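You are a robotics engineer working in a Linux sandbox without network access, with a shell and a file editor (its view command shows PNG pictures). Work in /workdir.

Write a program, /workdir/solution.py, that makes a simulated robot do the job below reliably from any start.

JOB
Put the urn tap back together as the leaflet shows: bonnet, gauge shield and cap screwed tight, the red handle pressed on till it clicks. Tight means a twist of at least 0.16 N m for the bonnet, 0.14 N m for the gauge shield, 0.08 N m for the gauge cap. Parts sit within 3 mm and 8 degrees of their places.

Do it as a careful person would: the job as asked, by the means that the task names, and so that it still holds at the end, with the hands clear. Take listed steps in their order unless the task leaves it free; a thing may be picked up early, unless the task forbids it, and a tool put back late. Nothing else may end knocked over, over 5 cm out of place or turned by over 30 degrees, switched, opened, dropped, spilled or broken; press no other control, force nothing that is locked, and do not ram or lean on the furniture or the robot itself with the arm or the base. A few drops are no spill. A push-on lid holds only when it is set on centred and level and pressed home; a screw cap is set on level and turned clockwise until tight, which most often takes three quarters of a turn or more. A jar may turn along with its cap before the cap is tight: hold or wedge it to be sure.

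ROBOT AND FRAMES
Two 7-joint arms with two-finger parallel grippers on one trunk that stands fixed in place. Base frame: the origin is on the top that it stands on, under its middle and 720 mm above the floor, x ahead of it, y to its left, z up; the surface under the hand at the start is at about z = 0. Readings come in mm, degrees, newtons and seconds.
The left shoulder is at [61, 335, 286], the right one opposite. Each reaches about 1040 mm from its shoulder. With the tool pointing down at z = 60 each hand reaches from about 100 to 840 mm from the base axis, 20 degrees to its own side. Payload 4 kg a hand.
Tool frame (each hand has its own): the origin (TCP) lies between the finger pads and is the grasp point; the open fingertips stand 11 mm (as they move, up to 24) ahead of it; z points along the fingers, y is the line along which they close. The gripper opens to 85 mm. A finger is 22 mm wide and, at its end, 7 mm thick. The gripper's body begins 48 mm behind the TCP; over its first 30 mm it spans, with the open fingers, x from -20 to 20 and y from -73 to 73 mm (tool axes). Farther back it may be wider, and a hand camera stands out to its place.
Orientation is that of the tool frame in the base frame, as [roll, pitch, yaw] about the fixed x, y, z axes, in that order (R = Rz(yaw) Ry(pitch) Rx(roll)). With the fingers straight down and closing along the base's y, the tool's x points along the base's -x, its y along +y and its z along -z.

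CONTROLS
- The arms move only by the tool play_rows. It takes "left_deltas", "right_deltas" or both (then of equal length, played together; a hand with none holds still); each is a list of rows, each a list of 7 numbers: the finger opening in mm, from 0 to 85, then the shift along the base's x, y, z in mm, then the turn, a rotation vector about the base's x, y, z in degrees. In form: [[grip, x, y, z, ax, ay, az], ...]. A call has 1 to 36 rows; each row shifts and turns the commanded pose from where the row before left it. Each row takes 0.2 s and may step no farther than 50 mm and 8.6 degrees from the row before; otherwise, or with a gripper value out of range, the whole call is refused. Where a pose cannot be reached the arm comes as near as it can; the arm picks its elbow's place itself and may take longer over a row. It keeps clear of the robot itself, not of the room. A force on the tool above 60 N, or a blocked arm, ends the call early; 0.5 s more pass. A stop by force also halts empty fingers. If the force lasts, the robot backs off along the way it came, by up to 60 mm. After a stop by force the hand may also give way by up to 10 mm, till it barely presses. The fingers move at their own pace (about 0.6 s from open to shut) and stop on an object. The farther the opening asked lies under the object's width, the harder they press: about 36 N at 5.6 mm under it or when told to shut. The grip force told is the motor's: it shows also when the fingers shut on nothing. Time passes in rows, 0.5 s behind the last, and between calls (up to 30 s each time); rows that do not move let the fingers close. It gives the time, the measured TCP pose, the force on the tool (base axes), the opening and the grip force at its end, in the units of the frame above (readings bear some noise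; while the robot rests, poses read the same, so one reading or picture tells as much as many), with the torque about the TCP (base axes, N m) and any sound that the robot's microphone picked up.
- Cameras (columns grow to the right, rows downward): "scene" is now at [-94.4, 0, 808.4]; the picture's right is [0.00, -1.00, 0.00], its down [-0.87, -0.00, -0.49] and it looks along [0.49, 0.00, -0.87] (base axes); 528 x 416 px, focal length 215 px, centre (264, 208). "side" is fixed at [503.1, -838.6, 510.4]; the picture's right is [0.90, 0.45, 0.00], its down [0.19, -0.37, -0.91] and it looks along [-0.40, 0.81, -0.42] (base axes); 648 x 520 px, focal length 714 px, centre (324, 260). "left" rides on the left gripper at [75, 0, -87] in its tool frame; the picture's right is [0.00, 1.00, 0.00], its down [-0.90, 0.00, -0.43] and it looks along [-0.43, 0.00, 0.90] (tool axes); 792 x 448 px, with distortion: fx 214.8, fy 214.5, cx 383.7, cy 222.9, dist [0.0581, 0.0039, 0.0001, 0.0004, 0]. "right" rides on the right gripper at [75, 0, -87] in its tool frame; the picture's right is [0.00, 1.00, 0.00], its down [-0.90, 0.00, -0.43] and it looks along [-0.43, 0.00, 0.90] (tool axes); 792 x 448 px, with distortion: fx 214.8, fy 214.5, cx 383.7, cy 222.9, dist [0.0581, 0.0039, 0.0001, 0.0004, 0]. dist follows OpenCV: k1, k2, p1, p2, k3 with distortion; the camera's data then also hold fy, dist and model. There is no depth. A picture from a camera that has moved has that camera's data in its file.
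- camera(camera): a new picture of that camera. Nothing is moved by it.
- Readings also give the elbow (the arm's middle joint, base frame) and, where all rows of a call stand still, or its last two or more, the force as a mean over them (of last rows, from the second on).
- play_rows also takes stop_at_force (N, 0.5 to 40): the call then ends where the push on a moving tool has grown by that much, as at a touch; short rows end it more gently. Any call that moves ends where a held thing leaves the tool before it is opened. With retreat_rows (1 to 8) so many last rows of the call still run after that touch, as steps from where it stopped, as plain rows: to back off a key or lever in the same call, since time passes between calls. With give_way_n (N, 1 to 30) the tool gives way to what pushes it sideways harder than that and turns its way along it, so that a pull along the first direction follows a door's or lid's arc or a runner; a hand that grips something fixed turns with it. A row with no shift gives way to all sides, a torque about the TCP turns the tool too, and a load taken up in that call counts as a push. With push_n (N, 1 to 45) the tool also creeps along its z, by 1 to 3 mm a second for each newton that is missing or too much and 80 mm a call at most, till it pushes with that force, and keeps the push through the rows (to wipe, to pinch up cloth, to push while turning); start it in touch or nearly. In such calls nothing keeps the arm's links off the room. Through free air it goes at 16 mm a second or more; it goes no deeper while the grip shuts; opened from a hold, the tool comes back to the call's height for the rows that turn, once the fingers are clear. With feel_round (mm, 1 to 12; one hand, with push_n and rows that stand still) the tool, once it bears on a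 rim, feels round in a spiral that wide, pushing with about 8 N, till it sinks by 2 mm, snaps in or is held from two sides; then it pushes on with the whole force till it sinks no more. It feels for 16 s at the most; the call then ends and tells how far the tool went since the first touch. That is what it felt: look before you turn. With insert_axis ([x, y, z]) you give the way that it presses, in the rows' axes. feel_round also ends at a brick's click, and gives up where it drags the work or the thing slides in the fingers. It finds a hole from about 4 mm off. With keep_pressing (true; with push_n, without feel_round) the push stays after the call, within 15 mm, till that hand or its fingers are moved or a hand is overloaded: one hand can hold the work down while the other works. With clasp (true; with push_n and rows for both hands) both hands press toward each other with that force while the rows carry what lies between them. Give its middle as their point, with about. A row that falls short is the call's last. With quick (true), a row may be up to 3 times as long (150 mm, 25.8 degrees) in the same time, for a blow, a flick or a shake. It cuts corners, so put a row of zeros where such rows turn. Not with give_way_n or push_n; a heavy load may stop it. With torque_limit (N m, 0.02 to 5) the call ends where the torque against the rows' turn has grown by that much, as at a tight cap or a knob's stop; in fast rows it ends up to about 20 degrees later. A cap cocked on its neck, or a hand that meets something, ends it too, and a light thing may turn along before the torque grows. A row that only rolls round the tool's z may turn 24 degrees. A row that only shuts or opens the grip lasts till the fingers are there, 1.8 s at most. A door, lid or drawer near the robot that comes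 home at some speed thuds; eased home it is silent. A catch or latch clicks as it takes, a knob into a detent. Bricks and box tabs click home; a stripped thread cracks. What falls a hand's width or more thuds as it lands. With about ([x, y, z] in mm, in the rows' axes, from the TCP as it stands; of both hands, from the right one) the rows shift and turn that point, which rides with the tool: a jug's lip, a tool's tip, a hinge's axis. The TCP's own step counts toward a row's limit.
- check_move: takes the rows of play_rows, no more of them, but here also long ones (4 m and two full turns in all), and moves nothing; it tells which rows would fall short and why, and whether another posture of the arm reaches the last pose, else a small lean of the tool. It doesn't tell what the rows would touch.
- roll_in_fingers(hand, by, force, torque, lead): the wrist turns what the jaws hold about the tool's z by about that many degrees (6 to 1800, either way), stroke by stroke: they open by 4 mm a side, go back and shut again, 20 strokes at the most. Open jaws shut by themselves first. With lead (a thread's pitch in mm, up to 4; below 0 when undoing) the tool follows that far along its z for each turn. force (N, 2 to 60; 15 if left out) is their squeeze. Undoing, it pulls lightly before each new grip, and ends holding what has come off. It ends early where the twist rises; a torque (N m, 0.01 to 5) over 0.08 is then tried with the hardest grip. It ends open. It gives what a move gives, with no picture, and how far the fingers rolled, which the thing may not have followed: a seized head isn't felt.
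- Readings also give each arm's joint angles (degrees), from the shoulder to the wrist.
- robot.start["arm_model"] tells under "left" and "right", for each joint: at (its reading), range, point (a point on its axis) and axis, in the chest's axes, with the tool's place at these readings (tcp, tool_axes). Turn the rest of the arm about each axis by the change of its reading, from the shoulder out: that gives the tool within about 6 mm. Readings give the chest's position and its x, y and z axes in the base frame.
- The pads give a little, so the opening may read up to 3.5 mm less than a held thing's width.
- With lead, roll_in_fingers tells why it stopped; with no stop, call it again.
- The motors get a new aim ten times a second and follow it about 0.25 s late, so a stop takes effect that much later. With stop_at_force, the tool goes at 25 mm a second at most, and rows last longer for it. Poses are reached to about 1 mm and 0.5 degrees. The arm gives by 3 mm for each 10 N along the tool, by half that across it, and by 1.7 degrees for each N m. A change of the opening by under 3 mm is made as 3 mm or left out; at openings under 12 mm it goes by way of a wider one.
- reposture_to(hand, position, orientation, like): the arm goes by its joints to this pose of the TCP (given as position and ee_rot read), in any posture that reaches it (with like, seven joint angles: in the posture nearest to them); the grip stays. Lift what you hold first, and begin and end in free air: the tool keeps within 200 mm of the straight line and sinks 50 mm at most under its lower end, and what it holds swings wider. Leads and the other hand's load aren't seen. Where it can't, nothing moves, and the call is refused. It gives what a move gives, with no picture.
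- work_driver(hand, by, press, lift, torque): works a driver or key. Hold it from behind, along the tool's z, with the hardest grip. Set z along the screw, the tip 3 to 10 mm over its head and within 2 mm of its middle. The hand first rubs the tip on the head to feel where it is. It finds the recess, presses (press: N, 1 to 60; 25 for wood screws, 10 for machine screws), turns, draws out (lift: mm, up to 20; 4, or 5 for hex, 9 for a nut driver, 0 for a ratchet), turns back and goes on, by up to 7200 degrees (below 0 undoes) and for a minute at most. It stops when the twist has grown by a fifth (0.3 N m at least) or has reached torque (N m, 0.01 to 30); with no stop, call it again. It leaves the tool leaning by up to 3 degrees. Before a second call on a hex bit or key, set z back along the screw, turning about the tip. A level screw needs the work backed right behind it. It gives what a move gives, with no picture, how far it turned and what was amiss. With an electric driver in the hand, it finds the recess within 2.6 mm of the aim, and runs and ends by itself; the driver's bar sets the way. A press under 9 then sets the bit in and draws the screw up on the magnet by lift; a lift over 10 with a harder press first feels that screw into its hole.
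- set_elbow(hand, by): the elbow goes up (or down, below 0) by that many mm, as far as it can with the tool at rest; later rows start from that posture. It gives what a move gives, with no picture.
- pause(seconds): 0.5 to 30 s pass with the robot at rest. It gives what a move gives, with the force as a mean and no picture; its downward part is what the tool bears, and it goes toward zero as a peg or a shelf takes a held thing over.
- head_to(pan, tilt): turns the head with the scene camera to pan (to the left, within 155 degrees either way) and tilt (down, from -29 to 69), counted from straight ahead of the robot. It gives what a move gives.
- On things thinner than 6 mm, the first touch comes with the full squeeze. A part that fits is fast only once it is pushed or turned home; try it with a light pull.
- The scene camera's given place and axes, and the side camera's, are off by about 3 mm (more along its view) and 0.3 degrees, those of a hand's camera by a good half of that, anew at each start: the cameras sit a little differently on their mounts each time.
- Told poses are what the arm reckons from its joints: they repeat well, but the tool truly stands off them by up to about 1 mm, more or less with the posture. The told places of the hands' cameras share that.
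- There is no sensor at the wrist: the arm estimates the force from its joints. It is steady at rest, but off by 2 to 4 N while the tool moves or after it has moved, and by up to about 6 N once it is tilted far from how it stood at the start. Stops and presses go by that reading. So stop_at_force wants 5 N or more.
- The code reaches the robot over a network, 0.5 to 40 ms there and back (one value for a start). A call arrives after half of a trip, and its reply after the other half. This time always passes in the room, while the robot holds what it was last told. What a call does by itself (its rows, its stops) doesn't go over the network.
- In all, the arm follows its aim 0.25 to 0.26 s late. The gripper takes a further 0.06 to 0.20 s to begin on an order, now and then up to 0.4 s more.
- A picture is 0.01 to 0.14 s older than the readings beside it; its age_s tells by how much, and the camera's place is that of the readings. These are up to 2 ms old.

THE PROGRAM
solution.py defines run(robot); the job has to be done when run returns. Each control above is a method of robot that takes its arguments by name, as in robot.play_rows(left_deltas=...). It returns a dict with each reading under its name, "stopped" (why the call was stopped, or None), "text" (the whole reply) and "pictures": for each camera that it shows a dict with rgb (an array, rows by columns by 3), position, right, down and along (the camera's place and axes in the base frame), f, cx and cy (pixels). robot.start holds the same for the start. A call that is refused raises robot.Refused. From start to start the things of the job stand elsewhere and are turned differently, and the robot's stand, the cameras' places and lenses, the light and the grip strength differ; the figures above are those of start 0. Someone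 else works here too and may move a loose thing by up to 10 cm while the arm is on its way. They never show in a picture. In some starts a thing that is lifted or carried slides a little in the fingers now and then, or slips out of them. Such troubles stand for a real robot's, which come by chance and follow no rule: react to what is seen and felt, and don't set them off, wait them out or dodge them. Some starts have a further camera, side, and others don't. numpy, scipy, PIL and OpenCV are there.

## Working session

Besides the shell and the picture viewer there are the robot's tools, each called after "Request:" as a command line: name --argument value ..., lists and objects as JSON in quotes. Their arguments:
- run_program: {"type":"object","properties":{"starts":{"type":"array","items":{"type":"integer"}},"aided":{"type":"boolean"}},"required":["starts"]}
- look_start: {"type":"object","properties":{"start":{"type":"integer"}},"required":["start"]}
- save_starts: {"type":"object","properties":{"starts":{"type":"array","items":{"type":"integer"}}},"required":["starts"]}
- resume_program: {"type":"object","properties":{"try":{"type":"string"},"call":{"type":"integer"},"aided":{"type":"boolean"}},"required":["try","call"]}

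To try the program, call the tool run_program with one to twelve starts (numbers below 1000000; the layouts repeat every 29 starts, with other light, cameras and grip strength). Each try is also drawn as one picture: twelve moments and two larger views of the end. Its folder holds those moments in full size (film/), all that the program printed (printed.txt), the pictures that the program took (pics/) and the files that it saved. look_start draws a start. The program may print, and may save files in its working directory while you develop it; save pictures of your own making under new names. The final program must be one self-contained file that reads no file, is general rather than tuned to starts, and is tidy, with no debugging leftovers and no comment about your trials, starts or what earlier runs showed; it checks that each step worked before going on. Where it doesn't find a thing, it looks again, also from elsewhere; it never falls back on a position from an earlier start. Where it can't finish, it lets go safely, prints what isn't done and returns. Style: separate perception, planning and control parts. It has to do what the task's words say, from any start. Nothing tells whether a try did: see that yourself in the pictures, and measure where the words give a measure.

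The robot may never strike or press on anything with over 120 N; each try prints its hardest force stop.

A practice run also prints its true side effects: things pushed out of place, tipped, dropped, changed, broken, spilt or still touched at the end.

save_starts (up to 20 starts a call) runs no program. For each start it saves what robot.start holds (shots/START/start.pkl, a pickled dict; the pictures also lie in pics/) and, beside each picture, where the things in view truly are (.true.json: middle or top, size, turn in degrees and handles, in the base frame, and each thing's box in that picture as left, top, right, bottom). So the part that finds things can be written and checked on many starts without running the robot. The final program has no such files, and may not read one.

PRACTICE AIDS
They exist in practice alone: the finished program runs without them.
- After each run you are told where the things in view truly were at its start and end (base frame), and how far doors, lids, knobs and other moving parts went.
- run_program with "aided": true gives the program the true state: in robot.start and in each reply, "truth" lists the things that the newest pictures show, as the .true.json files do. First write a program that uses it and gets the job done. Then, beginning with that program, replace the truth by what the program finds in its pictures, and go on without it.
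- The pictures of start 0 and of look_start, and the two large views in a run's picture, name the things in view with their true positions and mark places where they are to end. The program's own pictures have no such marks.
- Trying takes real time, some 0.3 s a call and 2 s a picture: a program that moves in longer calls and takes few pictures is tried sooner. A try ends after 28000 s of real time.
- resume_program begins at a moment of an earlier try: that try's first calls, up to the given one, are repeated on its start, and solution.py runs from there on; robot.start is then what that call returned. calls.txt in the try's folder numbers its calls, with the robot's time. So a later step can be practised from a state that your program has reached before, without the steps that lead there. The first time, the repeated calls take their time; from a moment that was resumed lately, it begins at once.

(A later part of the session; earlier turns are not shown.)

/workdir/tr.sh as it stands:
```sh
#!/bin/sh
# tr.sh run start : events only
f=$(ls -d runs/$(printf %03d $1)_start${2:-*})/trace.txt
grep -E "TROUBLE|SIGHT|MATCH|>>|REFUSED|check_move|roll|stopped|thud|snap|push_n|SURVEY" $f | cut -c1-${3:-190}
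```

View /workdir/runs/043_start27/film.png

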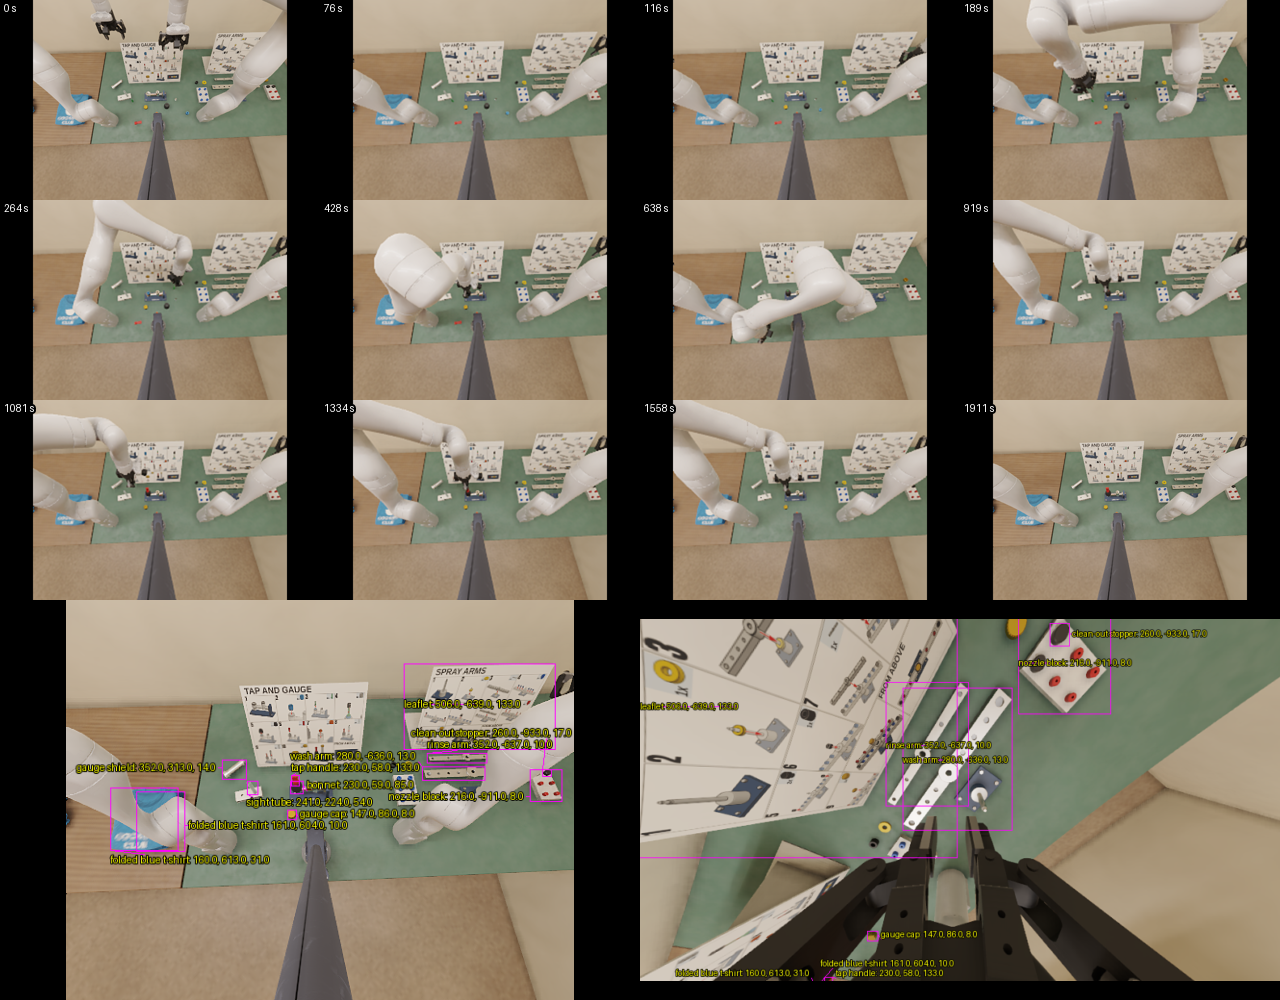

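```bash
cd /workdir && sed -i 's/printf %03d \$1/printf %03d ${1#0}/' tr.sh; cat runs/043_start27/trace.txt | awk '/=================== handle/{c++} c>=1' | cut -c1-210 | grep -n -E "snap|click|TROUBLE|MATCH|SIGHT_T|SIGHT_F|SIGHT_L" | head -80
```

```text
26:322  570.5 E45 SIGHT_LOAD 1.2s handle slid False 0.84 0.84 held [12.4  0.  13. ] ax [-56.6   0.    9. ] | [ 33.8 140.9  57.8] tilt 99 yaw -81 TRUE [34.0, 141.0, 58.0] tilt 99 (n322)
30:326  575.8 E46 SIGHT_LOAD 1.2s handle slid False 0.79 0.78 held [12.4  0.  13. ] ax [-56.6   0.    9. ] | [-40.8 189.   42.4] tilt 99 yaw -22 TRUE [-40.0, 189.0, 43.0] tilt 99 (n326)
51:343  600.4 E49 SIGHT_LOAD 1.2s handle slid False 0.88 0.61 held [ 7.1  0.  30.3] ax [-43.    0.  -37.8] | [ -8.1 177.2  40.3] tilt 99 yaw -21 TRUE [-7.0, 177.0, 42.0] tilt 99 (n343)
56:348  612.5 E50 SIGHT_LOAD 1.2s handle slid False 0.72 0.74 held [ 7.1  0.  30.3] ax [-43.    0.  -37.8] | [-40.5 190.6  59.5] tilt 0 yaw -111 TRUE [-39.0, 190.0, 60.0] tilt 2 (n348)
82:371  643.7 E53 SIGHT_LOAD 1.2s handle slid False 0.64 0.60 held [ 0.   0.  44.1] ax [  0.    0.  -57.3] | [228.5 -14.6 170.8] tilt 0 yaw -91 TRUE [229.0, -14.0, 171.0] tilt 0 (n371)
85:373  646.9 E54 SIGHT_LOAD 1.2s handle slid False 0.75 0.80 held [ 0.   0.  44.1] ax [  0.    0.  -57.3] | [229.8  60.3 170.4] tilt 0 yaw -91 TRUE [230.0, 61.0, 171.0] tilt 0 (n373)
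86:373  646.9 E55 SIGHT_TARGET 0.2s meets [230.2  59.  118.1] rests [230.2  59.  109.1] tap [230.3  58.7   0.1]
112:398  668.1 E56 SIGHT_LOAD 1.2s handle slid False 0.84 0.73 held [ 0.   0.  44.1] ax [  0.    0.  -57.3] | [229.8  58.8 133.5] tilt 0 yaw -91 TRUE [230.0, 59.0, 134.0] tilt 0 (n398)
132:417  696.7 !! TROUBLE in assemble it does not click
141:424  701.4 MATCH score 0.62 col 0.98 off [0.3 0.6 1.1] | [230.4  59.1 131.8] tilt 1 yaw -91 TRUE [230.0, 60.0, 133.0] tilt 0 (n424)
142:424  701.4 E57 SIGHT_FITTED 0.2s handle True | [230.3  58.7 130.8] tilt 0 yaw -91 TRUE [230.0, 60.0, 133.0] tilt 0 (n424)
153:432  711.5 E58 SIGHT_LOAD 1.2s handle slid False 0.69 0.65 held [ 0.2 -0.  48.2] ax [ -0.    0.  -57.3] | [230.3  59.1 157.9] tilt 0 yaw -91 TRUE [230.0, 60.0, 160.0] tilt 0 (n432)
158:437  718.6 E59 SIGHT_LOAD 1.2s handle slid False 0.66 0.67 held [ 0.2 -0.  48.2] ax [ -0.    0.  -57.3] | [ 259.8 -139.8   59.5] tilt 0 yaw -121 TRUE [260.0, -139.0, 61.0] tilt 0 (n437)
187:464  767.6 E62 SIGHT_LOAD 1.2s handle slid False 0.72 0.72 held [ 0.   0.  44.2] ax [ -0.3   0.  -57.3] | [230.8 133.4 171. ] tilt 0 yaw -91 TRUE [231.0, 132.0, 172.0] tilt 0 (n464)
190:466  770.8 E63 SIGHT_LOAD 1.3s handle slid False 0.78 0.77 held [ 0.   0.  44.2] ax [ -0.3   0.  -57.3] | [230.   58.2 170.4] tilt 0 yaw -91 TRUE [230.0, 57.0, 172.0] tilt 0 (n466)
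191:466  770.8 E64 SIGHT_TARGET 0.2s meets [230.1  59.6 117.6] rests [230.1  59.6 108.6] tap [230.1  59.6  -0.4]
224:498  797.4 E65 SIGHT_LOAD 1.2s handle slid False 0.76 0.76 held [ 0.   0.  44.2] ax [ -0.3   0.  -57.3] | [230.2  59.8 133.6] tilt 0 yaw -91 TRUE [230.0, 59.0, 135.0] tilt 0 (n498)
241:514  821.4 !! TROUBLE in assemble it does not click
251:522  827.0 MATCH score 0.74 col 0.98 off [1.1 0.7 0.6] | [231.3  60.2 131. ] tilt 0 yaw -91 TRUE [231.0, 59.0, 133.0] tilt 0 (n522)
252:522  827.0 E66 SIGHT_FITTED 0.2s handle True | [230.1  59.5 130.3] tilt 0 yaw -91 TRUE [231.0, 59.0, 133.0] tilt 0 (n522)
268:536  855.4 E67 SIGHT_LOAD 1.2s handle slid False 0.67 0.68 held [-0.1 -0.  48.2] ax [ -0.1  -0.  -57.3] | [230.   59.6 157. ] tilt 0 yaw -91 TRUE [230.0, 59.0, 159.0] tilt 0 (n536)
273:541  862.4 E68 SIGHT_LOAD 1.2s handle slid True 0.21 0.76 held [-0.6  0.1 44.3] ax [  1.3  -0.  -57.3] | [ 259.7 -140.    63.2] tilt 2 yaw -122 TRUE [259.0, -140.0, 62.0] tilt 0 (n541)
300:566  908.0 E71 SIGHT_LOAD 1.1s handle slid False 0.66 0.68 held [ 0.8 -0.  44.3] ax [ -0.1   0.  -57.3] | [231.2 134.6 170.3] tilt 0 yaw -91 TRUE [231.0, 133.0, 172.0] tilt 0 (n566)
303:568  911.1 E72 SIGHT_LOAD 1.1s handle slid False 0.73 0.71 held [ 0.8 -0.  44.3] ax [ -0.1   0.  -57.3] | [230.   59.6 169.8] tilt 0 yaw -91 TRUE [230.0, 58.0, 171.0] tilt 0 (n568)
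304:568  911.1 E73 SIGHT_TARGET 0.2s meets [231.   59.8 116.6] rests [231.   59.8 107.6] tap [230.1  60.5  -1.4]
323:586  926.9 E74 SIGHT_LOAD 1.2s handle slid False 0.75 0.74 held [ 0.8 -0.  44.3] ax [ -0.1   0.  -57.3] | [230.9  59.  132.2] tilt 0 yaw -91 TRUE [231.0, 58.0, 133.0] tilt 0 (n586)
340:602  950.9 !! TROUBLE in assemble it does not click
350:610  956.2 MATCH score 0.70 col 0.95 off [-0.2 -1.1  3.4] | [230.1  58.9 132.7] tilt 1 yaw -90 TRUE [230.0, 58.0, 133.0] tilt 0 (n610)
351:610  956.2 E75 SIGHT_FITTED 0.2s handle True | [230.2  60.4 129.3] tilt 0 yaw -90 TRUE [230.0, 58.0, 133.0] tilt 0 (n610)
367:624  984.8 E76 SIGHT_LOAD 1.2s handle slid True 0.02 0.59 held [ 0.7  0.1 39.5] ax [ -1.6  -0.  -57.3] | [230.1  60.8 165. ] tilt 2 yaw -91 TRUE [230.0, 59.0, 160.0] tilt 0 (n624)
371:628  990.7 E77 SIGHT_LOAD 1.2s handle slid True 0.55 0.80 held [-0.5  0.1 40.5] ax [  1.6  -0.  -57.3] | [ 260.  -139.4   58.4] tilt 3 yaw -121 TRUE [259.0, -141.0, 54.0] tilt 2 (n628)
398:653 1037.1 E80 SIGHT_LOAD 1.2s handle slid False 0.74 0.64 held [ 0.1 -0.  44.4] ax [  0.   -0.  -57.3] | [230.1 135.2 169.2] tilt 0 yaw -90 TRUE [230.0, 134.0, 171.0] tilt 0 (n653)
401:655 1040.2 E81 SIGHT_LOAD 1.2s handle slid False 0.79 0.78 held [ 0.1 -0.  44.4] ax [  0.   -0.  -57.3] | [230.1  60.3 169.3] tilt 0 yaw -90 TRUE [230.0, 59.0, 171.0] tilt 0 (n655)
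402:655 1040.2 E82 SIGHT_TARGET 0.2s meets [230.   59.2 117.9] rests [230.   59.2 108.9] tap [230.1  59.8  -0.1]
414:666 1050.8 E83 SIGHT_LOAD 1.2s handle slid False 0.80 0.79 held [ 0.1 -0.  44.4] ax [  0.   -0.  -57.3] | [229.8  59.2 133.8] tilt 0 yaw -90 TRUE [229.0, 58.0, 135.0] tilt 0 (n666)
431:682 1074.9 !! TROUBLE in assemble it does not click
440:689 1079.5 MATCH score 0.73 col 0.98 off [0.  0.2 0.3] | [230.3  59.9 130.8] tilt 0 yaw -91 TRUE [230.0, 59.0, 133.0] tilt 0 (n689)
441:689 1079.5 E84 SIGHT_FITTED 0.2s handle True | [230.1  59.8 130.6] tilt 0 yaw -91 TRUE [230.0, 59.0, 133.0] tilt 0 (n689)
457:703 1107.9 E85 SIGHT_LOAD 1.2s handle slid True 0.16 0.60 held [ 1.1 -0.2 42.5] ax [ -1.9   0.1 -57.3] | [229.9  59.1 163.7] tilt 2 yaw -89 TRUE [230.0, 58.0, 160.0] tilt 0 (n703)
461:707 1113.6 E86 SIGHT_LOAD 1.2s handle slid False 0.56 0.62 held [ 1.1 -0.2 42.5] ax [ -1.9   0.1 -57.3] | [ 259.6 -140.5   59.4] tilt 0 yaw -119 TRUE [259.0, -141.0, 56.0] tilt 2 (n707)
488:732 1158.4 E89 SIGHT_LOAD 1.2s handle slid False 0.82 0.81 held [-1.1 -0.  44. ] ax [  0.4   0.  -57.3] | [230.6 134.2 170.1] tilt 0 yaw -91 TRUE [230.0, 134.0, 170.0] tilt 0 (n732)
491:734 1161.6 E90 SIGHT_LOAD 1.1s handle slid False 0.84 0.84 held [-1.1 -0.  44. ] ax [  0.4   0.  -57.3] | [229.3  59.2 170.5] tilt 0 yaw -91 TRUE [229.0, 59.0, 171.0] tilt 0 (n734)
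492:734 1161.6 E91 SIGHT_TARGET 0.2s meets [230.3  60.  117.9] rests [230.3  60.  108.9] tap [230.3  59.8  -0.1]
504:745 1172.1 E92 SIGHT_LOAD 1.2s handle slid False 0.79 0.80 held [-1.1 -0.  44. ] ax [  0.4   0.  -57.3] | [230.3  61.1 132.7] tilt 0 yaw -91 TRUE [230.0, 61.0, 133.0] tilt 0 (n745)
522:762 1197.9 !! TROUBLE in assemble it does not click
532:770 1203.5 MATCH score 0.74 col 0.97 off [-0.1 -0.8  1.1] | [230.4  59.  131.6] tilt 0 yaw -91 TRUE [230.0, 58.0, 133.0] tilt 0 (n770)
533:770 1203.5 E93 SIGHT_FITTED 0.2s handle True | [230.3  59.8 130.6] tilt 0 yaw -91 TRUE [230.0, 58.0, 133.0] tilt 0 (n770)
549:784 1231.9 E94 SIGHT_LOAD 1.3s handle slid True 0.18 0.60 held [ 0.3  0.  41. ] ax [ -1.5   0.  -57.3] | [230.2  59.5 164.6] tilt 2 yaw -90 TRUE [230.0, 58.0, 160.0] tilt 0 (n784)
553:788 1237.7 E95 SIGHT_LOAD 1.2s handle slid False 0.54 0.68 held [ 0.3  0.  41. ] ax [ -1.5   0.  -57.3] | [ 260.  -139.7   59.3] tilt 0 yaw -120 TRUE [259.0, -141.0, 54.0] tilt 2 (n788)
580:813 1284.4 E98 SIGHT_LOAD 1.2s handle slid False 0.78 0.76 held [-0.4  0.  44.8] ax [ -0.1   0.  -57.3] | [230.6 134.6 171.3] tilt 0 yaw -91 TRUE [231.0, 134.0, 172.0] tilt 0 (n813)
583:815 1287.6 E99 SIGHT_LOAD 1.3s handle slid False 0.78 0.77 held [-0.4  0.  44.8] ax [ -0.1   0.  -57.3] | [229.8  59.9 170.7] tilt 0 yaw -90 TRUE [230.0, 59.0, 172.0] tilt 0 (n815)
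584:815 1287.6 E100 SIGHT_TARGET 0.2s meets [230.1  59.7 117.7] rests [230.1  59.7 108.7] tap [230.   59.9  -0.3]
610:840 1308.9 E101 SIGHT_LOAD 1.2s handle slid False 0.79 0.72 held [-0.4  0.  44.8] ax [ -0.1   0.  -57.3] | [229.1  59.4 133. ] tilt 0 yaw -90 TRUE [229.0, 58.0, 134.0] tilt 0 (n840)
628:857 1334.5 !! TROUBLE in assemble it does not click
638:865 1340.0 MATCH score 0.69 col 0.96 off [-0.  -0.1  1.2] | [230.   59.6 131.6] tilt 0 yaw -91 TRUE [230.0, 58.0, 133.0] tilt 0 (n865)
639:865 1340.0 E102 SIGHT_FITTED 0.2s handle True | [230.   59.8 130.4] tilt 0 yaw -91 TRUE [230.0, 58.0, 133.0] tilt 0 (n865)
655:879 1368.9 E103 SIGHT_LOAD 1.2s handle slid True 0.19 0.60 held [ 1.1 -0.2 42. ] ax [ -2.4   0.1 -57.2] | [229.3  59.1 163.9] tilt 2 yaw -90 TRUE [230.0, 58.0, 160.0] tilt 0 (n879)
659:883 1374.6 E104 SIGHT_LOAD 1.2s handle slid True 0.52 0.73 held [-0.5 -0.  43.6] ax [  1.8   0.1 -57.3] | [ 259.5 -140.3   57.8] tilt 5 yaw -120 TRUE [259.0, -142.0, 56.0] tilt 2 (n883)
686:908 1420.0 E107 SIGHT_LOAD 1.2s handle slid False 0.73 0.74 held [-0.  -0.  44.7] ax [ -0.1   0.  -57.3] | [230.6 134.6 171. ] tilt 0 yaw -91 TRUE [230.0, 133.0, 172.0] tilt 0 (n908)
689:910 1423.2 E108 SIGHT_LOAD 1.2s handle slid False 0.72 0.72 held [-0.  -0.  44.7] ax [ -0.1   0.  -57.3] | [229.7  59.6 170.4] tilt 0 yaw -91 TRUE [230.0, 58.0, 171.0] tilt 0 (n910)
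690:910 1423.2 E109 SIGHT_TARGET 0.2s meets [229.3  58.7 118. ] rests [229.3  58.7 109. ] tap [230.5  59.7   0. ]
709:928 1439.0 E110 SIGHT_LOAD 1.2s handle slid False 0.73 0.74 held [-0.  -0.  44.7] ax [ -0.1   0.  -57.3] | [229.1  59.3 134. ] tilt 0 yaw -91 TRUE [229.0, 58.0, 134.0] tilt 0 (n928)
727:945 1464.7 !! TROUBLE in assemble it does not click
737:953 1470.3 MATCH score 0.70 col 0.97 off [ 0.2 -0.1  1.1] | [230.7  59.6 131.9] tilt 0 yaw -91 TRUE [231.0, 59.0, 133.0] tilt 0 (n953)
738:953 1470.3 E111 SIGHT_FITTED 0.2s handle True | [230.4  59.7 130.7] tilt 0 yaw -91 TRUE [231.0, 59.0, 133.0] tilt 0 (n953)
754:967 1498.7 E112 SIGHT_LOAD 1.2s handle slid True 0.23 0.76 held [ 0.4  0.1 44.2] ax [  0.3  -0.  -57.3] | [229.7  59.5 162.1] tilt 0 yaw -91 TRUE [230.0, 58.0, 160.0] tilt 0 (n967)
759:972 1505.7 E113 SIGHT_LOAD 1.2s handle slid False 0.72 0.73 held [ 0.4  0.1 44.2] ax [  0.3  -0.  -57.3] | [ 259.1 -140.8   59.8] tilt 0 yaw -121 TRUE [259.0, -141.0, 57.0] tilt 0 (n972)
786:997 1551.2 E116 SIGHT_LOAD 1.2s handle slid False 0.74 0.74 held [-0.2 -0.  43.8] ax [ -0.1   0.  -57.3] | [231.  134.6 170.9] tilt 0 yaw -91 TRUE [231.0, 133.0, 172.0] tilt 0 (n997)
789:999 1554.4 E117 SIGHT_LOAD 1.2s handle slid False 0.75 0.74 held [-0.2 -0.  43.8] ax [ -0.1   0.  -57.3] | [229.6  59.1 170.7] tilt 0 yaw -91 TRUE [229.0, 58.0, 171.0] tilt 0 (n999)
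790:999 1554.4 E118 SIGHT_TARGET 0.2s meets [230.5  59.9 117.9] rests [230.5  59.9 108.9] tap [230.3  59.7  -0.1]
816:1024 1575.6 E119 SIGHT_LOAD 1.1s handle slid False 0.77 0.78 held [-0.2 -0.  43.8] ax [ -0.1   0.  -57.3] | [231.3  59.6 134.1] tilt 0 yaw -91 TRUE [231.0, 58.0, 135.0] tilt 0 (n1024)
834:1041 1601.0 !! TROUBLE in assemble it does not click
844:1049 1606.7 MATCH score 0.72 col 0.98 off [-0.3  0.   0.4] | [230.1  59.5 131.1] tilt 0 yaw -91 TRUE [230.0, 59.0, 133.0] tilt 0 (n1049)
845:1049 1606.7 E120 SIGHT_FITTED 0.2s handle True | [230.3  59.6 130.6] tilt 0 yaw -91 TRUE [230.0, 59.0, 133.0] tilt 0 (n1049)
861:1063 1635.3 E121 SIGHT_LOAD 1.2s handle slid True 0.26 0.70 held [ 0.   0.1 44.1] ax [  0.3  -0.  -57.3] | [229.8  59.2 161.9] tilt 0 yaw -90 TRUE [230.0, 58.0, 160.0] tilt 0 (n1063)
866:1068 1642.4 E122 SIGHT_LOAD 1.2s handle slid False 0.76 0.76 held [ 0.   0.1 44.1] ax [  0.3  -0.  -57.3] | [ 259.7 -140.2   59.5] tilt 0 yaw -120 TRUE [259.0, -141.0, 57.0] tilt 1 (n1068)
893:1093 1687.4 E125 SIGHT_LOAD 1.2s handle slid False 0.74 0.74 held [ 0.9 -0.  44.5] ax [ -0.1   0.  -57.3] | [231.2 135.1 170.1] tilt 0 yaw -91 TRUE [231.0, 134.0, 171.0] tilt 0 (n1093)
896:1095 1690.6 E126 SIGHT_LOAD 1.2s handle slid False 0.73 0.73 held [ 0.9 -0.  44.5] ax [ -0.1   0.  -57.3] | [230.4  60.3 169.9] tilt 0 yaw -91 TRUE [230.0, 59.0, 171.0] tilt 0 (n1095)
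897:1095 1690.6 E127 SIGHT_TARGET 0.2s meets [229.9  59.9 118. ] rests [229.9  59.9 109. ] tap [230.3  60.    0. ]
930:1127 1717.2 E128 SIGHT_LOAD 1.2s handle slid False 0.74 0.74 held [ 0.9 -0.  44.5] ax [ -0.1   0.  -57.3] | [230.4  59.3 133.4] tilt 0 yaw -91 TRUE [230.0, 58.0, 134.0] tilt 0 (n1127)
```

```bash
cd /workdir && cat runs/043_start27/trace.txt | awk '/=================== handle/{c++} c==1' | cut -c1-210 | tail -62
```

```text
371  643.7 PIC 59 right
371  643.7 E53 SIGHT_LOAD 1.2s handle slid False 0.64 0.60 held [ 0.   0.  44.1] ax [  0.    0.  -57.3] | [228.5 -14.6 170.8] tilt 0 yaw -91 TRUE [229.0, -14.0, 171.0] tilt 0 (n371)
372  646.9 r play (7, array([ 0.9, 75. ,  0. ]))  -> [229.8  60.3 189.8] F [-1.4 -1.1  0.1] w 10.0 34.8 q [60, 23, -8, 100, 4, 56, 19]   
373  646.9 PIC 60 right
373  646.9 E54 SIGHT_LOAD 1.2s handle slid False 0.75 0.80 held [ 0.   0.  44.1] ax [  0.    0.  -57.3] | [229.8  60.3 170.4] tilt 0 yaw -91 TRUE [230.0, 61.0, 171.0] tilt 0 (n373)
373  646.9 E55 SIGHT_TARGET 0.2s meets [230.2  59.  118.1] rests [230.2  59.  109.1] tap [230.3  58.7   0.1]
374  649.1 r play (1, array([ 0.5, -1.3,  0. ]))  -> [230.8  59.3 189.7] F [-1.4 -1.2 -0.6] w 10.0 34.8 q [60, 23, -8, 101, 4, 56, 20]   
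375  650.2 r play (3, array([ -0.5,  -0.3, -16.1]))  -> [229.7  58.5 173.8] F [0.1 0.5 1.5] w 10.0 35.1 q [60, 24, -8, 102, 4, 54, 19]   
376  651.0 r play (1, array([ 0.3,  0.3, -1.7])) {'stop_at_force': 6.0} -> [229.8  58.6 172.5] F [-0.5  0.4  1.1] w 10.0 34.6 q [60, 24, -8, 102, 4, 54, 19]   
377  651.7 r play (1, array([ 0.3,  0.2, -1.9])) {'stop_at_force': 6.0} -> [229.7  58.7 170.2] F [-0.1 -0.2  1.3] w 10.0 34.8 q [60, 25, -8, 102, 4, 53, 19]   
378  652.4 r play (1, array([ 0.3,  0.2, -1.1])) {'stop_at_force': 6.0} -> [230.8  59.5 169.1] F [-1.1  0.2  0.9] w 10.0 34.7 q [60, 25, -8, 102, 4, 53, 19]   
379  653.1 r play (1, array([-0.3, -0.3, -1.5])) {'stop_at_force': 6.0} -> [230.   59.  167.8] F [0.  0.1 0.7] w 10.0 34.9 q [60, 25, -8, 103, 4, 53, 19]   
380  653.9 r play (1, array([ 0. ,  0. , -1.7])) {'stop_at_force': 6.0} -> [230.5  59.6 166.2] F [-1.1 -0.4  0.5] w 10.0 35.2 q [60, 25, -8, 103, 4, 52, 19]   
381  654.6 r play (1, array([-0.1, -0.4, -1.6])) {'stop_at_force': 6.0} -> [230.7  58.5 164.1] F [-0.6 -0.4  0.8] w 10.0 34.5 q [60, 25, -8, 103, 4, 52, 19]   
382  655.5 r play (2, array([-0.4,  0.5,  9.5]))  -> [229.9  59.5 174.5] F [-0.3 -0.7 -1. ] w 10.0 35.1 q [62, 24, -6, 102, 3, 54, 20]   
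383  656.3 r play (1, array([ 0.2, -0.4, -2.4])) {'stop_at_force': 6.0} -> [230.   58.5 171.7] F [-0.9  0.8  0. ] w 10.0 34.5 q [62, 24, -6, 102, 3, 53, 20]   
384  657.0 r play (1, array([ 0.2,  0.3, -1.1])) {'stop_at_force': 6.0} -> [230.   58.5 170.3] F [-0.5  0.3  1.2] w 10.0 34.4 q [62, 25, -6, 102, 3, 53, 20]   
385  657.7 r play (1, array([ 0.2,  0.3, -1.2])) {'stop_at_force': 6.0} -> [230.   59.3 169.2] F [ 0.2 -0.5  1.6] w 10.0 35.3 q [62, 25, -6, 102, 3, 53, 20]   
386  658.5 r play (1, array([ 0.2, -0.2, -1.6])) {'stop_at_force': 6.0} -> [230.9  59.3 168.2] F [-0.5 -0.2  2.2] w 10.0 35.1 q [62, 25, -6, 102, 3, 53, 20]   
387  659.2 r play (1, array([-0.4, -0.2, -2.1])) {'stop_at_force': 6.0} -> [229.8  59.3 165.7] F [-0.5 -0.1  1.3] w 10.0 34.6 q [62, 25, -6, 103, 3, 52, 20]   
388  659.9 r play (1, array([ 0.3, -0.2, -1.1])) {'stop_at_force': 6.0} -> [230.5  58.7 164.4] F [0.2 0.7 2. ] w 10.0 34.3 q [62, 25, -6, 103, 3, 52, 20]   
389  660.8 r play (2, array([-0.2,  0.2,  9.2]))  -> [230.3  58.7 173.8] F [-0.5  0.4 -1.8] w 10.0 34.7 q [61, 24, -6, 102, 3, 54, 20]   
390  661.6 r play (1, array([ 0. ,  0. , -1.7])) {'stop_at_force': 6.0} -> [230.3  58.9 172. ] F [-1.1 -0.3 -0.3] w 10.0 34.5 q [62, 24, -6, 102, 3, 53, 20]   
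391  662.3 r play (1, array([ 0. ,  0. , -1.4])) {'stop_at_force': 6.0} -> [230.2  58.8 170.7] F [-0.7  0.1  0.3] w 10.0 35.0 q [62, 25, -6, 102, 3, 53, 20]   
392  663.1 r play (1, array([ 0. ,  0. , -1.6])) {'stop_at_force': 6.0} -> [230.   58.9 169.3] F [-0.1 -0.2  1. ] w 10.0 34.7 q [62, 25, -6, 102, 3, 53, 20]   
393  663.8 r play (1, array([ 0. ,  0. , -1.7])) {'stop_at_force': 6.0} -> [230.3  58.8 167. ] F [0.4 0.7 0.7] w 10.0 34.7 q [62, 25, -6, 103, 3, 52, 20]   
394  664.5 r play (1, array([ 0. ,  0. , -0.9])) {'stop_at_force': 6.0} -> [230.4  59.1 166.1] F [-0.9 -0.3  0.8] w 10.0 34.5 q [62, 25, -6, 103, 3, 52, 20]   
395  665.2 r play (1, array([ 0. ,  0. , -1.5])) {'stop_at_force': 6.0} -> [230.2  58.9 164.8] F [-0.1 -0.5  0.4] w 10.0 35.1 q [62, 25, -6, 103, 3, 52, 20]   
396  667.2 r play (7, array([ 0. ,  0. , -6.5])) {'stop_at_force': 6.0} -> [229.9  58.8 158.2] F [-0.3  0.   1.3] w 10.0 34.6 q [62, 26, -6, 104, 3, 51, 20]   
397  668.1 r play (2, array([ 0. ,  0. , -5.1])) {'stop_at_force': 6.0} -> [229.8  58.8 152.9] F [-0.1  0.2  1.6] w 10.0 34.5 q [62, 26, -6, 104, 4, 50, 20]   
398  668.1 PIC 61 right
398  668.1 E56 SIGHT_LOAD 1.2s handle slid False 0.84 0.73 held [ 0.   0.  44.1] ax [  0.    0.  -57.3] | [229.8  58.8 133.5] tilt 0 yaw -91 TRUE [230.0, 59.0, 134.0] tilt 0 (n398)
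399  670.3 r play (1, array([0., 0., 0.]))  -> [230.1  58.8 153.2] F [-1.2 -0.4  1. ] w 19.6 0.1 q [62, 26, -6, 104, 4, 50, 20]   
400  671.8 r play (5, array([ 0. ,  0. , 41.4]))  -> [230.8  58.4 194.9] F [-1.  -1.1 -1.8] w 19.6 0.0 q [61, 23, -7, 100, 3, 57, 20]   
401  672.9 r play (1, array([0., 0., 0.]))  -> [230.5  58.7 195. ] F [-0.6 -0.3 -1.5] w 0.0 28.3 q [61, 23, -7, 100, 3, 57, 20]   
402  674.8 r play (8, array([  0.,   0., -22.])) {'stop_at_force': 6.0} -> [230.4  58.9 181.5] F [-0.3 -0.5  2.2] w 0.0 24.5 q [61, 24, -7, 102, 3, 55, 20] stopped in row 7 (right hand): the force on the tool c
403  676.1 r play (4, array([ 0.,  0., -2.]))  -> [230.5  59.3 181.1] F [-0.8 -0.5  4.6] w 0.0 28.1 q [61, 24, -7, 102, 3, 55, 20]   
404  677.4 r play (4, array([ 0.,  0., -2.]))  -> [230.6  58.9 180.2] F [-0.5  0.   6.4] w 0.0 27.9 q [61, 24, -7, 102, 3, 55, 20]   
405  678.8 r play (4, array([ 0.,  0., -2.]))  -> [230.7  59.5 179.8] F [-0.6  0.   8.4] w 0.0 28.5 q [61, 24, -7, 102, 3, 55, 20]   
406  680.1 r play (4, array([ 0.,  0., -2.]))  -> [230.9  59.5 179.5] F [-1.4 -1.1 11.7] w 0.0 28.2 q [61, 24, -7, 102, 3, 54, 20]   
407  681.4 r play (4, array([ 0.,  0., -2.]))  -> [230.2  60.6 179.3] F [-0.6 -2.3 15.6] w 0.0 24.5 q [61, 24, -7, 102, 4, 54, 20]   
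408  682.8 r play (4, array([ 0.,  0., -2.]))  -> [231.1  60.5 179.1] F [-0.9 -2.4 19.4] w 0.0 24.7 q [61, 24, -7, 102, 3, 54, 20]   
409  684.1 r play (4, array([ 0.,  0., -2.]))  -> [231.3  60.9 179. ] F [-2.  -3.2 23.2] w 0.0 25.2 q [61, 24, -7, 102, 3, 54, 20]   
410  685.4 r play (4, array([ 0.,  0., -2.]))  -> [230.6  61.4 179.1] F [-1.7 -3.6 25.2] w 0.0 25.1 q [61, 24, -7, 102, 4, 54, 20]   
411  686.7 r play (4, array([ 0.,  0., -2.]))  -> [230.5  61.2 178.9] F [-2.5 -4.  30.4] w 0.0 25.0 q [61, 24, -7, 102, 4, 54, 20]   
412  688.1 r play (4, array([ 0.,  0., -2.]))  -> [230.7  61.7 179.1] F [-2.9 -5.3 33. ] w 0.0 24.7 q [61, 24, -7, 102, 4, 54, 20]   
413  689.4 r play (4, array([ 0.,  0., -2.]))  -> [230.9  61.3 179. ] F [-4.  -6.3 39.5] w 0.0 24.5 q [61, 24, -7, 102, 4, 54, 20]   
414  690.7 r play (4, array([ 0.,  0., -2.]))  -> [230.5  61.7 179. ] F [-3.4 -6.9 41.3] w 0.0 24.9 q [61, 24, -7, 102, 4, 54, 20]   
415  692.0 r play (4, array([ 0.,  0., -2.]))  -> [230.6  61.9 179. ] F [-4.5 -8.7 45.6] w 0.0 24.8 q [61, 24, -7, 102, 4, 54, 20]   
416  693.4 r play (4, array([ 0.,  0., -2.]))  -> [230.6  61.5 178.9] F [-4.9 -9.2 49.3] w 0.0 25.1 q [61, 24, -7, 102, 4, 54, 20]   
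417  696.7 r play (14, array([ 0.1, -0.3, 41.3]))  -> [230.6  58.7 195.4] F [-0.4 -1.1 -2. ] w 0.0 28.4 q [61, 23, -8, 100, 4, 57, 20]   
417  696.7 !! TROUBLE in assemble it does not click
417  696.7 >> recover 
418  697.6 r play (1, array([0., 0., 0.]))  -> [230.6  58.6 194.4] F [-0.2 -0.1 -0.9] w 22.0 0.1 q [61, 23, -8, 100, 4, 57, 20]   
419  698.4 r play (1, array([0., 0., 0.]))  -> [230.6  58.7 194.5] F [-0.2  0.  -0.8] w 22.0 0.1 q [61, 23, -8, 100, 4, 57, 20]   
419  698.4 >> inspect 
421  699.4 r play (2, array([-0.3,  0.1, -4.2]))  -> [230.7  58.6 190.9] F [-0.5 -0.3  1.4] w 22.0 0.0 q [61, 23, -8, 101, 4, 57, 19]   
422  699.4 PIC 62 right
423  701.4 r play (7, array([ -0.8, -75. ,   0. ]))  -> [229.4 -16.1 190.5] F [-0.4  1.   0.5] w 22.0 0.1 q [55, 15, -8, 113, 3, 52, 25]   
424  701.4 PIC 63 right
424  701.4 MATCH score 0.62 col 0.98 off [0.3 0.6 1.1] | [230.4  59.1 131.8] tilt 1 yaw -91 TRUE [230.0, 60.0, 133.0] tilt 0 (n424)
424  701.4 E57 SIGHT_FITTED 0.2s handle True | [230.3  58.7 130.8] tilt 0 yaw -91 TRUE [230.0, 60.0, 133.0] tilt 0 (n424)
```

```bash
cd /workdir && cat src/c_models.py; cat t70.py
```

```text
# ======================================================================================
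# Models of the tap, its parts and the robot
# ======================================================================================


def ring(radius, low, high, bore=None):
    """An upright cylinder of which only the top face gives sharp edges."""
    return Lathe([(low, radius), (high, radius)], [(high - 26, bore), (high, bore)] if bore else (),
                 rings=[(high, r) for r in (radius, bore) if r], sides=False)


@dataclass
class Kind:
    """What is known of a thing beforehand. Its frame has the origin in the middle of its underside."""
    label: str
    shape: Shape
    colour: str
    grip: float = 0.0  # the fingertips' height on it when it is taken from straight above
    waists: tuple = ()  # the heights at which it can be taken in any other way, the best first
    squeeze: float = 0.0  # the opening to ask for
    dip: float = 0.0  # how far its axis slopes when it lies
    two_ended: bool = False  # either end may be up
    soft: bool = False  # it gives between the fingers
    level: float = 99.0  # its colour is looked for no higher than this

    def __post_init__(self):
        corners = self.shape.corners
        self.height = corners[:, 2].max()
        self.middle = self.height / 2 * Z
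        self.round = all(isinstance(piece, Lathe) for piece, _ in self.shape.pieces)
        self.long = np.ptp(corners, axis=0).max() > 45

    def girth(self, height):
        """Across it at a height."""
        return 2 * self.shape.corners[abs(self.shape.corners[:, 2] - height) < 9, 0].max(
            initial=self.shape.pieces[0][0].radius(height))

    @property
    def width(self):
        """Across it where it is taken from straight above."""
        return self.girth(self.waists[0]) if self.round else 2 * self.shape.pieces[1][0].high[1]

    def resting(self, tilt, place=(0, 0), yaw=0.0, on_edge=False):
        """Its pose on the table, upright (0), lying (90) or upside down (180), with its middle over a place."""
        flat = tilt == 90 and not on_edge
        R = turn(Z, yaw) @ turn(Y, tilt + self.dip * flat) @ turn(Z, 90 * flat)
        return Pose(np.array([*(place[:2] - (R @ self.middle)[:2]), -(self.shape.corners @ R[2]).min()]), R)


WIDE_RIM, NARROW_RIM, NARROW_X = 72.0, 90.0, 67.9  # the tap's frame stands under its wide socket, x along the pipe

TAP = Kind("tap body", Shape(
    Block([-33.9, -33.4, 0], [135, 33.4, 6.5]), Block([106.5, -19.5, 7], [117.3, 19.5, 71.5]),
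    ring(15.3, 40, WIDE_RIM, 12.1), (ring(11.9, 40, NARROW_RIM, 8.1), at(NARROW_X)),
    *[(ring(4.7, 6, 12), at(x, y)) for x in (-24.1, 126.8) for y in (-25, 25)],
    plain=[(Lathe([(0, 11), (105, 11)]), at(z=48, R=turn(Y, 90))), Block([96, -16, 32], [106, 16, 64]),
           Lathe([(18, 8), (40, 8)])], spacing=2.0), "navy", level=6)
BLOCK = Kind("draining block", Shape(Block([-50, -20, 0], [50, 20, 18]), (ring(4.2, 6, 18), at(-25)),
                                     (ring(7.5, 6, 18), at(25)), spacing=2.0), "white")
TUBE_IN_BLOCK = at(25, 0, 4)

PARTS = dict(  # in the order in which they are looked for, the plainest to see first
    bonnet=Kind("bonnet", Shape(Lathe(
        [(0, 20.2), (23, 20.3), (41.5, 14)], [(0, 16.5), (14, 16.5), (28, 4.6), (41.5, 4.6)],
        rings=[(0, 20.2), (0, 16.5), (41.5, 14), (41.5, 4.6)])), "black", grip=8, waists=(14,), squeeze=30),
    cap=Kind("gauge cap", Shape(Lathe(
        [(0, 15.7), (13.5, 15.7), (15, 14.2)], [(0, 12.8), (11, 12.8)], rings=[(0, 15.7), (0, 12.8), (15, 14.2)])),
        "yellow", grip=3, waists=(9,)),
    cup=Kind("seat cup", Shape(Lathe([(0, 8.5), (3, 10.6), (22, 10.6)], [(6, 4.8), (22, 4.8)])),
             "blue", grip=14, waists=(16,), squeeze=16.5, soft=True),
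    handle=Kind("tap handle", Shape(Lathe([(0, 10), (16.2, 10)], [(0, 5), (12, 5)]),
                                    Block([-6.9, -4.7, 16.2], [6.9, 4.7, 49.4], 3.7)), "red", grip=20, waists=(12, 42), dip=8.7),
    seal=Kind("gauge seal", Shape(Lathe([(0, 7), (8, 7)], [(0, 3), (8, 3)]), spacing=0.8),
              "orange", grip=4, waists=(6,), squeeze=8, two_ended=True, soft=True),
    stem=Kind("valve stem", Shape(Lathe(
        [(0, 3.1), (2, 4), (14, 4), (14, 7.9), (17.3, 7.9), (17.3, 4), (50.7, 4), (52.5, 3.1)],
        rings=[(0, 3.1), (14, 7.9), (17.3, 7.9), (17.3, 4), (52.3, 3.3)])), "green", grip=30, waists=(38,), dip=6.7, level=12),
    shield=Kind("gauge shield", Shape(Lathe(
        [(0, 15.8), (14, 15.8), (14, 11.8), (96, 11.8)], [(0, 12.5), (10, 12.5), (10, 8.5), (96, 8.5)])),
        "metal", grip=76, waists=(81, 55, 7), dip=2.8),
    spring=Kind("valve spring", Shape(Lathe([(0, 7.2), (16, 7.2)], [(0, 5.3), (16, 5.3)])),
                "metal", grip=4, waists=(10,), squeeze=8, two_ended=True),
    tube=Kind("sight tube", Shape(Lathe([(0, 7), (100, 7)], [(0, 5.3), (100, 5.3)])),
              "glass", grip=76, waists=(85, 50), squeeze=10, two_ended=True),
)


@dataclass(frozen=True)
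class Step:
    """One picture of the leaflet: a part, its place along the pipe, and the heights of its underside on its way in."""
    part: str
    x: float
    meets: float  # where it first has to fit into or over something
    rests: float  # where it is let go, or its thread begins
    home: float  # where it ends
    over: str = ""  # the part that it has to fit first; otherwise that is the socket
    centred: float = 0.0  # where it has to be over the socket's middle, if that differs
    torque: float = 0.0  # the twist that it is screwed down with, N m
    clicks: bool = False
    play: float = 2.5  # how far above where it rests it may stop and still be in
    slack: float = 3.0  # how far above its place it may seem to be in a picture
    sunk: bool = False  # it ends out of the light, deep in its socket

    @property
    def clears(self):
        """The height of what stands in its place before it."""
        return step_of(self.over).home + PARTS[self.over].height if self.over else self.meets


STEPS = (Step("cup", 0, WIDE_RIM, 58.5, 57.5),
         Step("stem", 0, 79.5, 66, 65.5, over="cup", slack=3.5),
         Step("spring", 0, 118, 85, 83, over="stem", slack=5),
         Step("bonnet", 0, 80.5, 69.5, 64.3, over="stem", centred=73, torque=0.3),
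         Step("handle", 0, 118, 109, 106, over="stem", clicks=True, slack=6),
         Step("seal", NARROW_X, NARROW_RIM, 86.3, 66, play=1.4, sunk=True),
         Step("tube", NARROW_X, NARROW_RIM, 74.3, 74, slack=7),
         Step("shield", NARROW_X, 165, 88, 82, over="tube", centred=94, torque=0.3),
         Step("cap", NARROW_X, 178, 177, 172, over="shield", torque=0.2))


def step_of(name):
    return next(step for step in STEPS if step.part == name)


MAST = Shape(Lathe([(0, 50), (45, 50)]), Lathe([(45, 38), (85, 38)]), Block([-105, -27, 85], [77, 27, 105]),
             (Lathe([(0, 18), (660, 18)]), at(z=105, R=turn(Y, -14))))
ARM_FOOT = Shape(Lathe([(0, 48), (290, 48)]))

CAMERA_OFFSET, PAD_HALF = 75.0, 11.0  # along the tool's x
HAND_BODY = np.vstack(
    [block.skin(14) for block in (Block([20, -17, -116], [99, 17, -78]), Block([-64, -25, -119], [-38, 25, -76]),
                                  Block([-45, -48, -174], [79, 48, -141]))]
    + [ring_samples(44 if z > -170 else 54, z, 22)[0] for z in range(-95, -370, -22)])
FINGER_EDGES = np.array([
    [[10.32, 48.62, 8.04], [9.83, 42.35, 8.48]], [[8.15, 42.65, 10.84], [-4.46, 42.65, 11.04]],
    [[-11.2, 42.65, 5.08], [-11.26, 42.65, -23.98]], [[10.17, 49.48, 2.24], [11.1, 48.51, 7.34]],
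    [[6.67, 55.95, -21.04], [6.93, 55.62, -5.07]], [[16.74, 33.31, -62.78], [16.71, 40.26, -54.6]],
    [[9.62, 14.66, -48.32], [9.47, 7.72, -48.25]], [[9.65, 6.94, -48.6], [9.55, 0.95, -50.16]],
    [[6.19, 66.94, -32.74], [6.69, 60.49, -30.93]], [[-12.43, 62.28, -39.45], [-12.41, 60.82, -50.65]],
    [[7.62, 22.65, -53.93], [7.76, 20.14, -51.74]], [[7.53, 19.47, -51.19], [7.52, 16.09, -49.72]],
    [[11.52, 72.04, -56.12], [11.49, 74.04, -40.6]]])


def fingertips(opening):
    """How far the fingertips stand ahead of the TCP."""
    return np.sqrt(57.5 ** 2 - (37 - (85.4 - opening) / 2) ** 2) - 33


def finger_blocks(opening):
    """Pads, knuckles and links of both fingers, in the tool frame."""
    tip, y = fingertips(opening), opening / 2
    one = [([-PAD_HALF, y, tip - 8], [PAD_HALF, y + 8, tip]), ([-PAD_HALF, y, tip - 38], [PAD_HALF, y + 13, tip - 8]),
           ([-20, y, tip - 58], [20, y + 32, tip - 38]), ([-20, 0, -95], [20, max(y + 32, 64), tip - 58])]
    return [Block(low, high) for low, high in one] + [
        Block([low[0], -high[1], low[2]], [high[0], -low[1], high[2]]) for low, high in one]


def hand_points(opening, load=None):
    """Points all over a hand and what it holds, in the tool frame."""
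    points = [HAND_BODY] + [block.skin(8 if block.high[0] < 20 else 14) for block in finger_blocks(opening)]
    if load:
        points.append(load.pose.apply(load.kind.shape.corners[::2]))
    return np.vstack(points)


@dataclass
class Load:
    """A part in a hand, with its pose in the tool frame."""
    name: str
    pose: Pose

    @property
    def kind(self):
        return PARTS[self.name]


class Trouble(Exception):
    """Something did not go as planned."""
import glob,re,sys
import numpy as np
for d in sorted(glob.glob('runs/03[4-9]_start*')):
    try: L=open(d+'/trace.txt').read().split('\n')
    except: continue
    on=False; seq=[]; head=''
    for l in L:
        if 'SIGHT_LOAD' in l and ' handle ' in l: head=re.search(r'held (\[.*?\])',l).group(1)+l[l.index('|'):]
        m=re.search(r'play \(4, array\(\[ ?-?0\. ?, +-?0\. ?, +-1\.5\]\)\)  -> \[(.*?)\] F \[(.*?)\] w (\S+) (\S+)',l)
        if m:
            p=np.array(m.group(1).split(),float); F=np.array(m.group(2).split(),float)
            seq.append('%.1f:%.0f%s'%(p[2],F[2],'*' if 'snap' in l else '')); last=(p,F,m.group(3),m.group(4))
        elif seq:
            if len(seq)>2: print(d[5:],head[:110],'\n    ',' '.join(seq),last)
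            seq=[]
```

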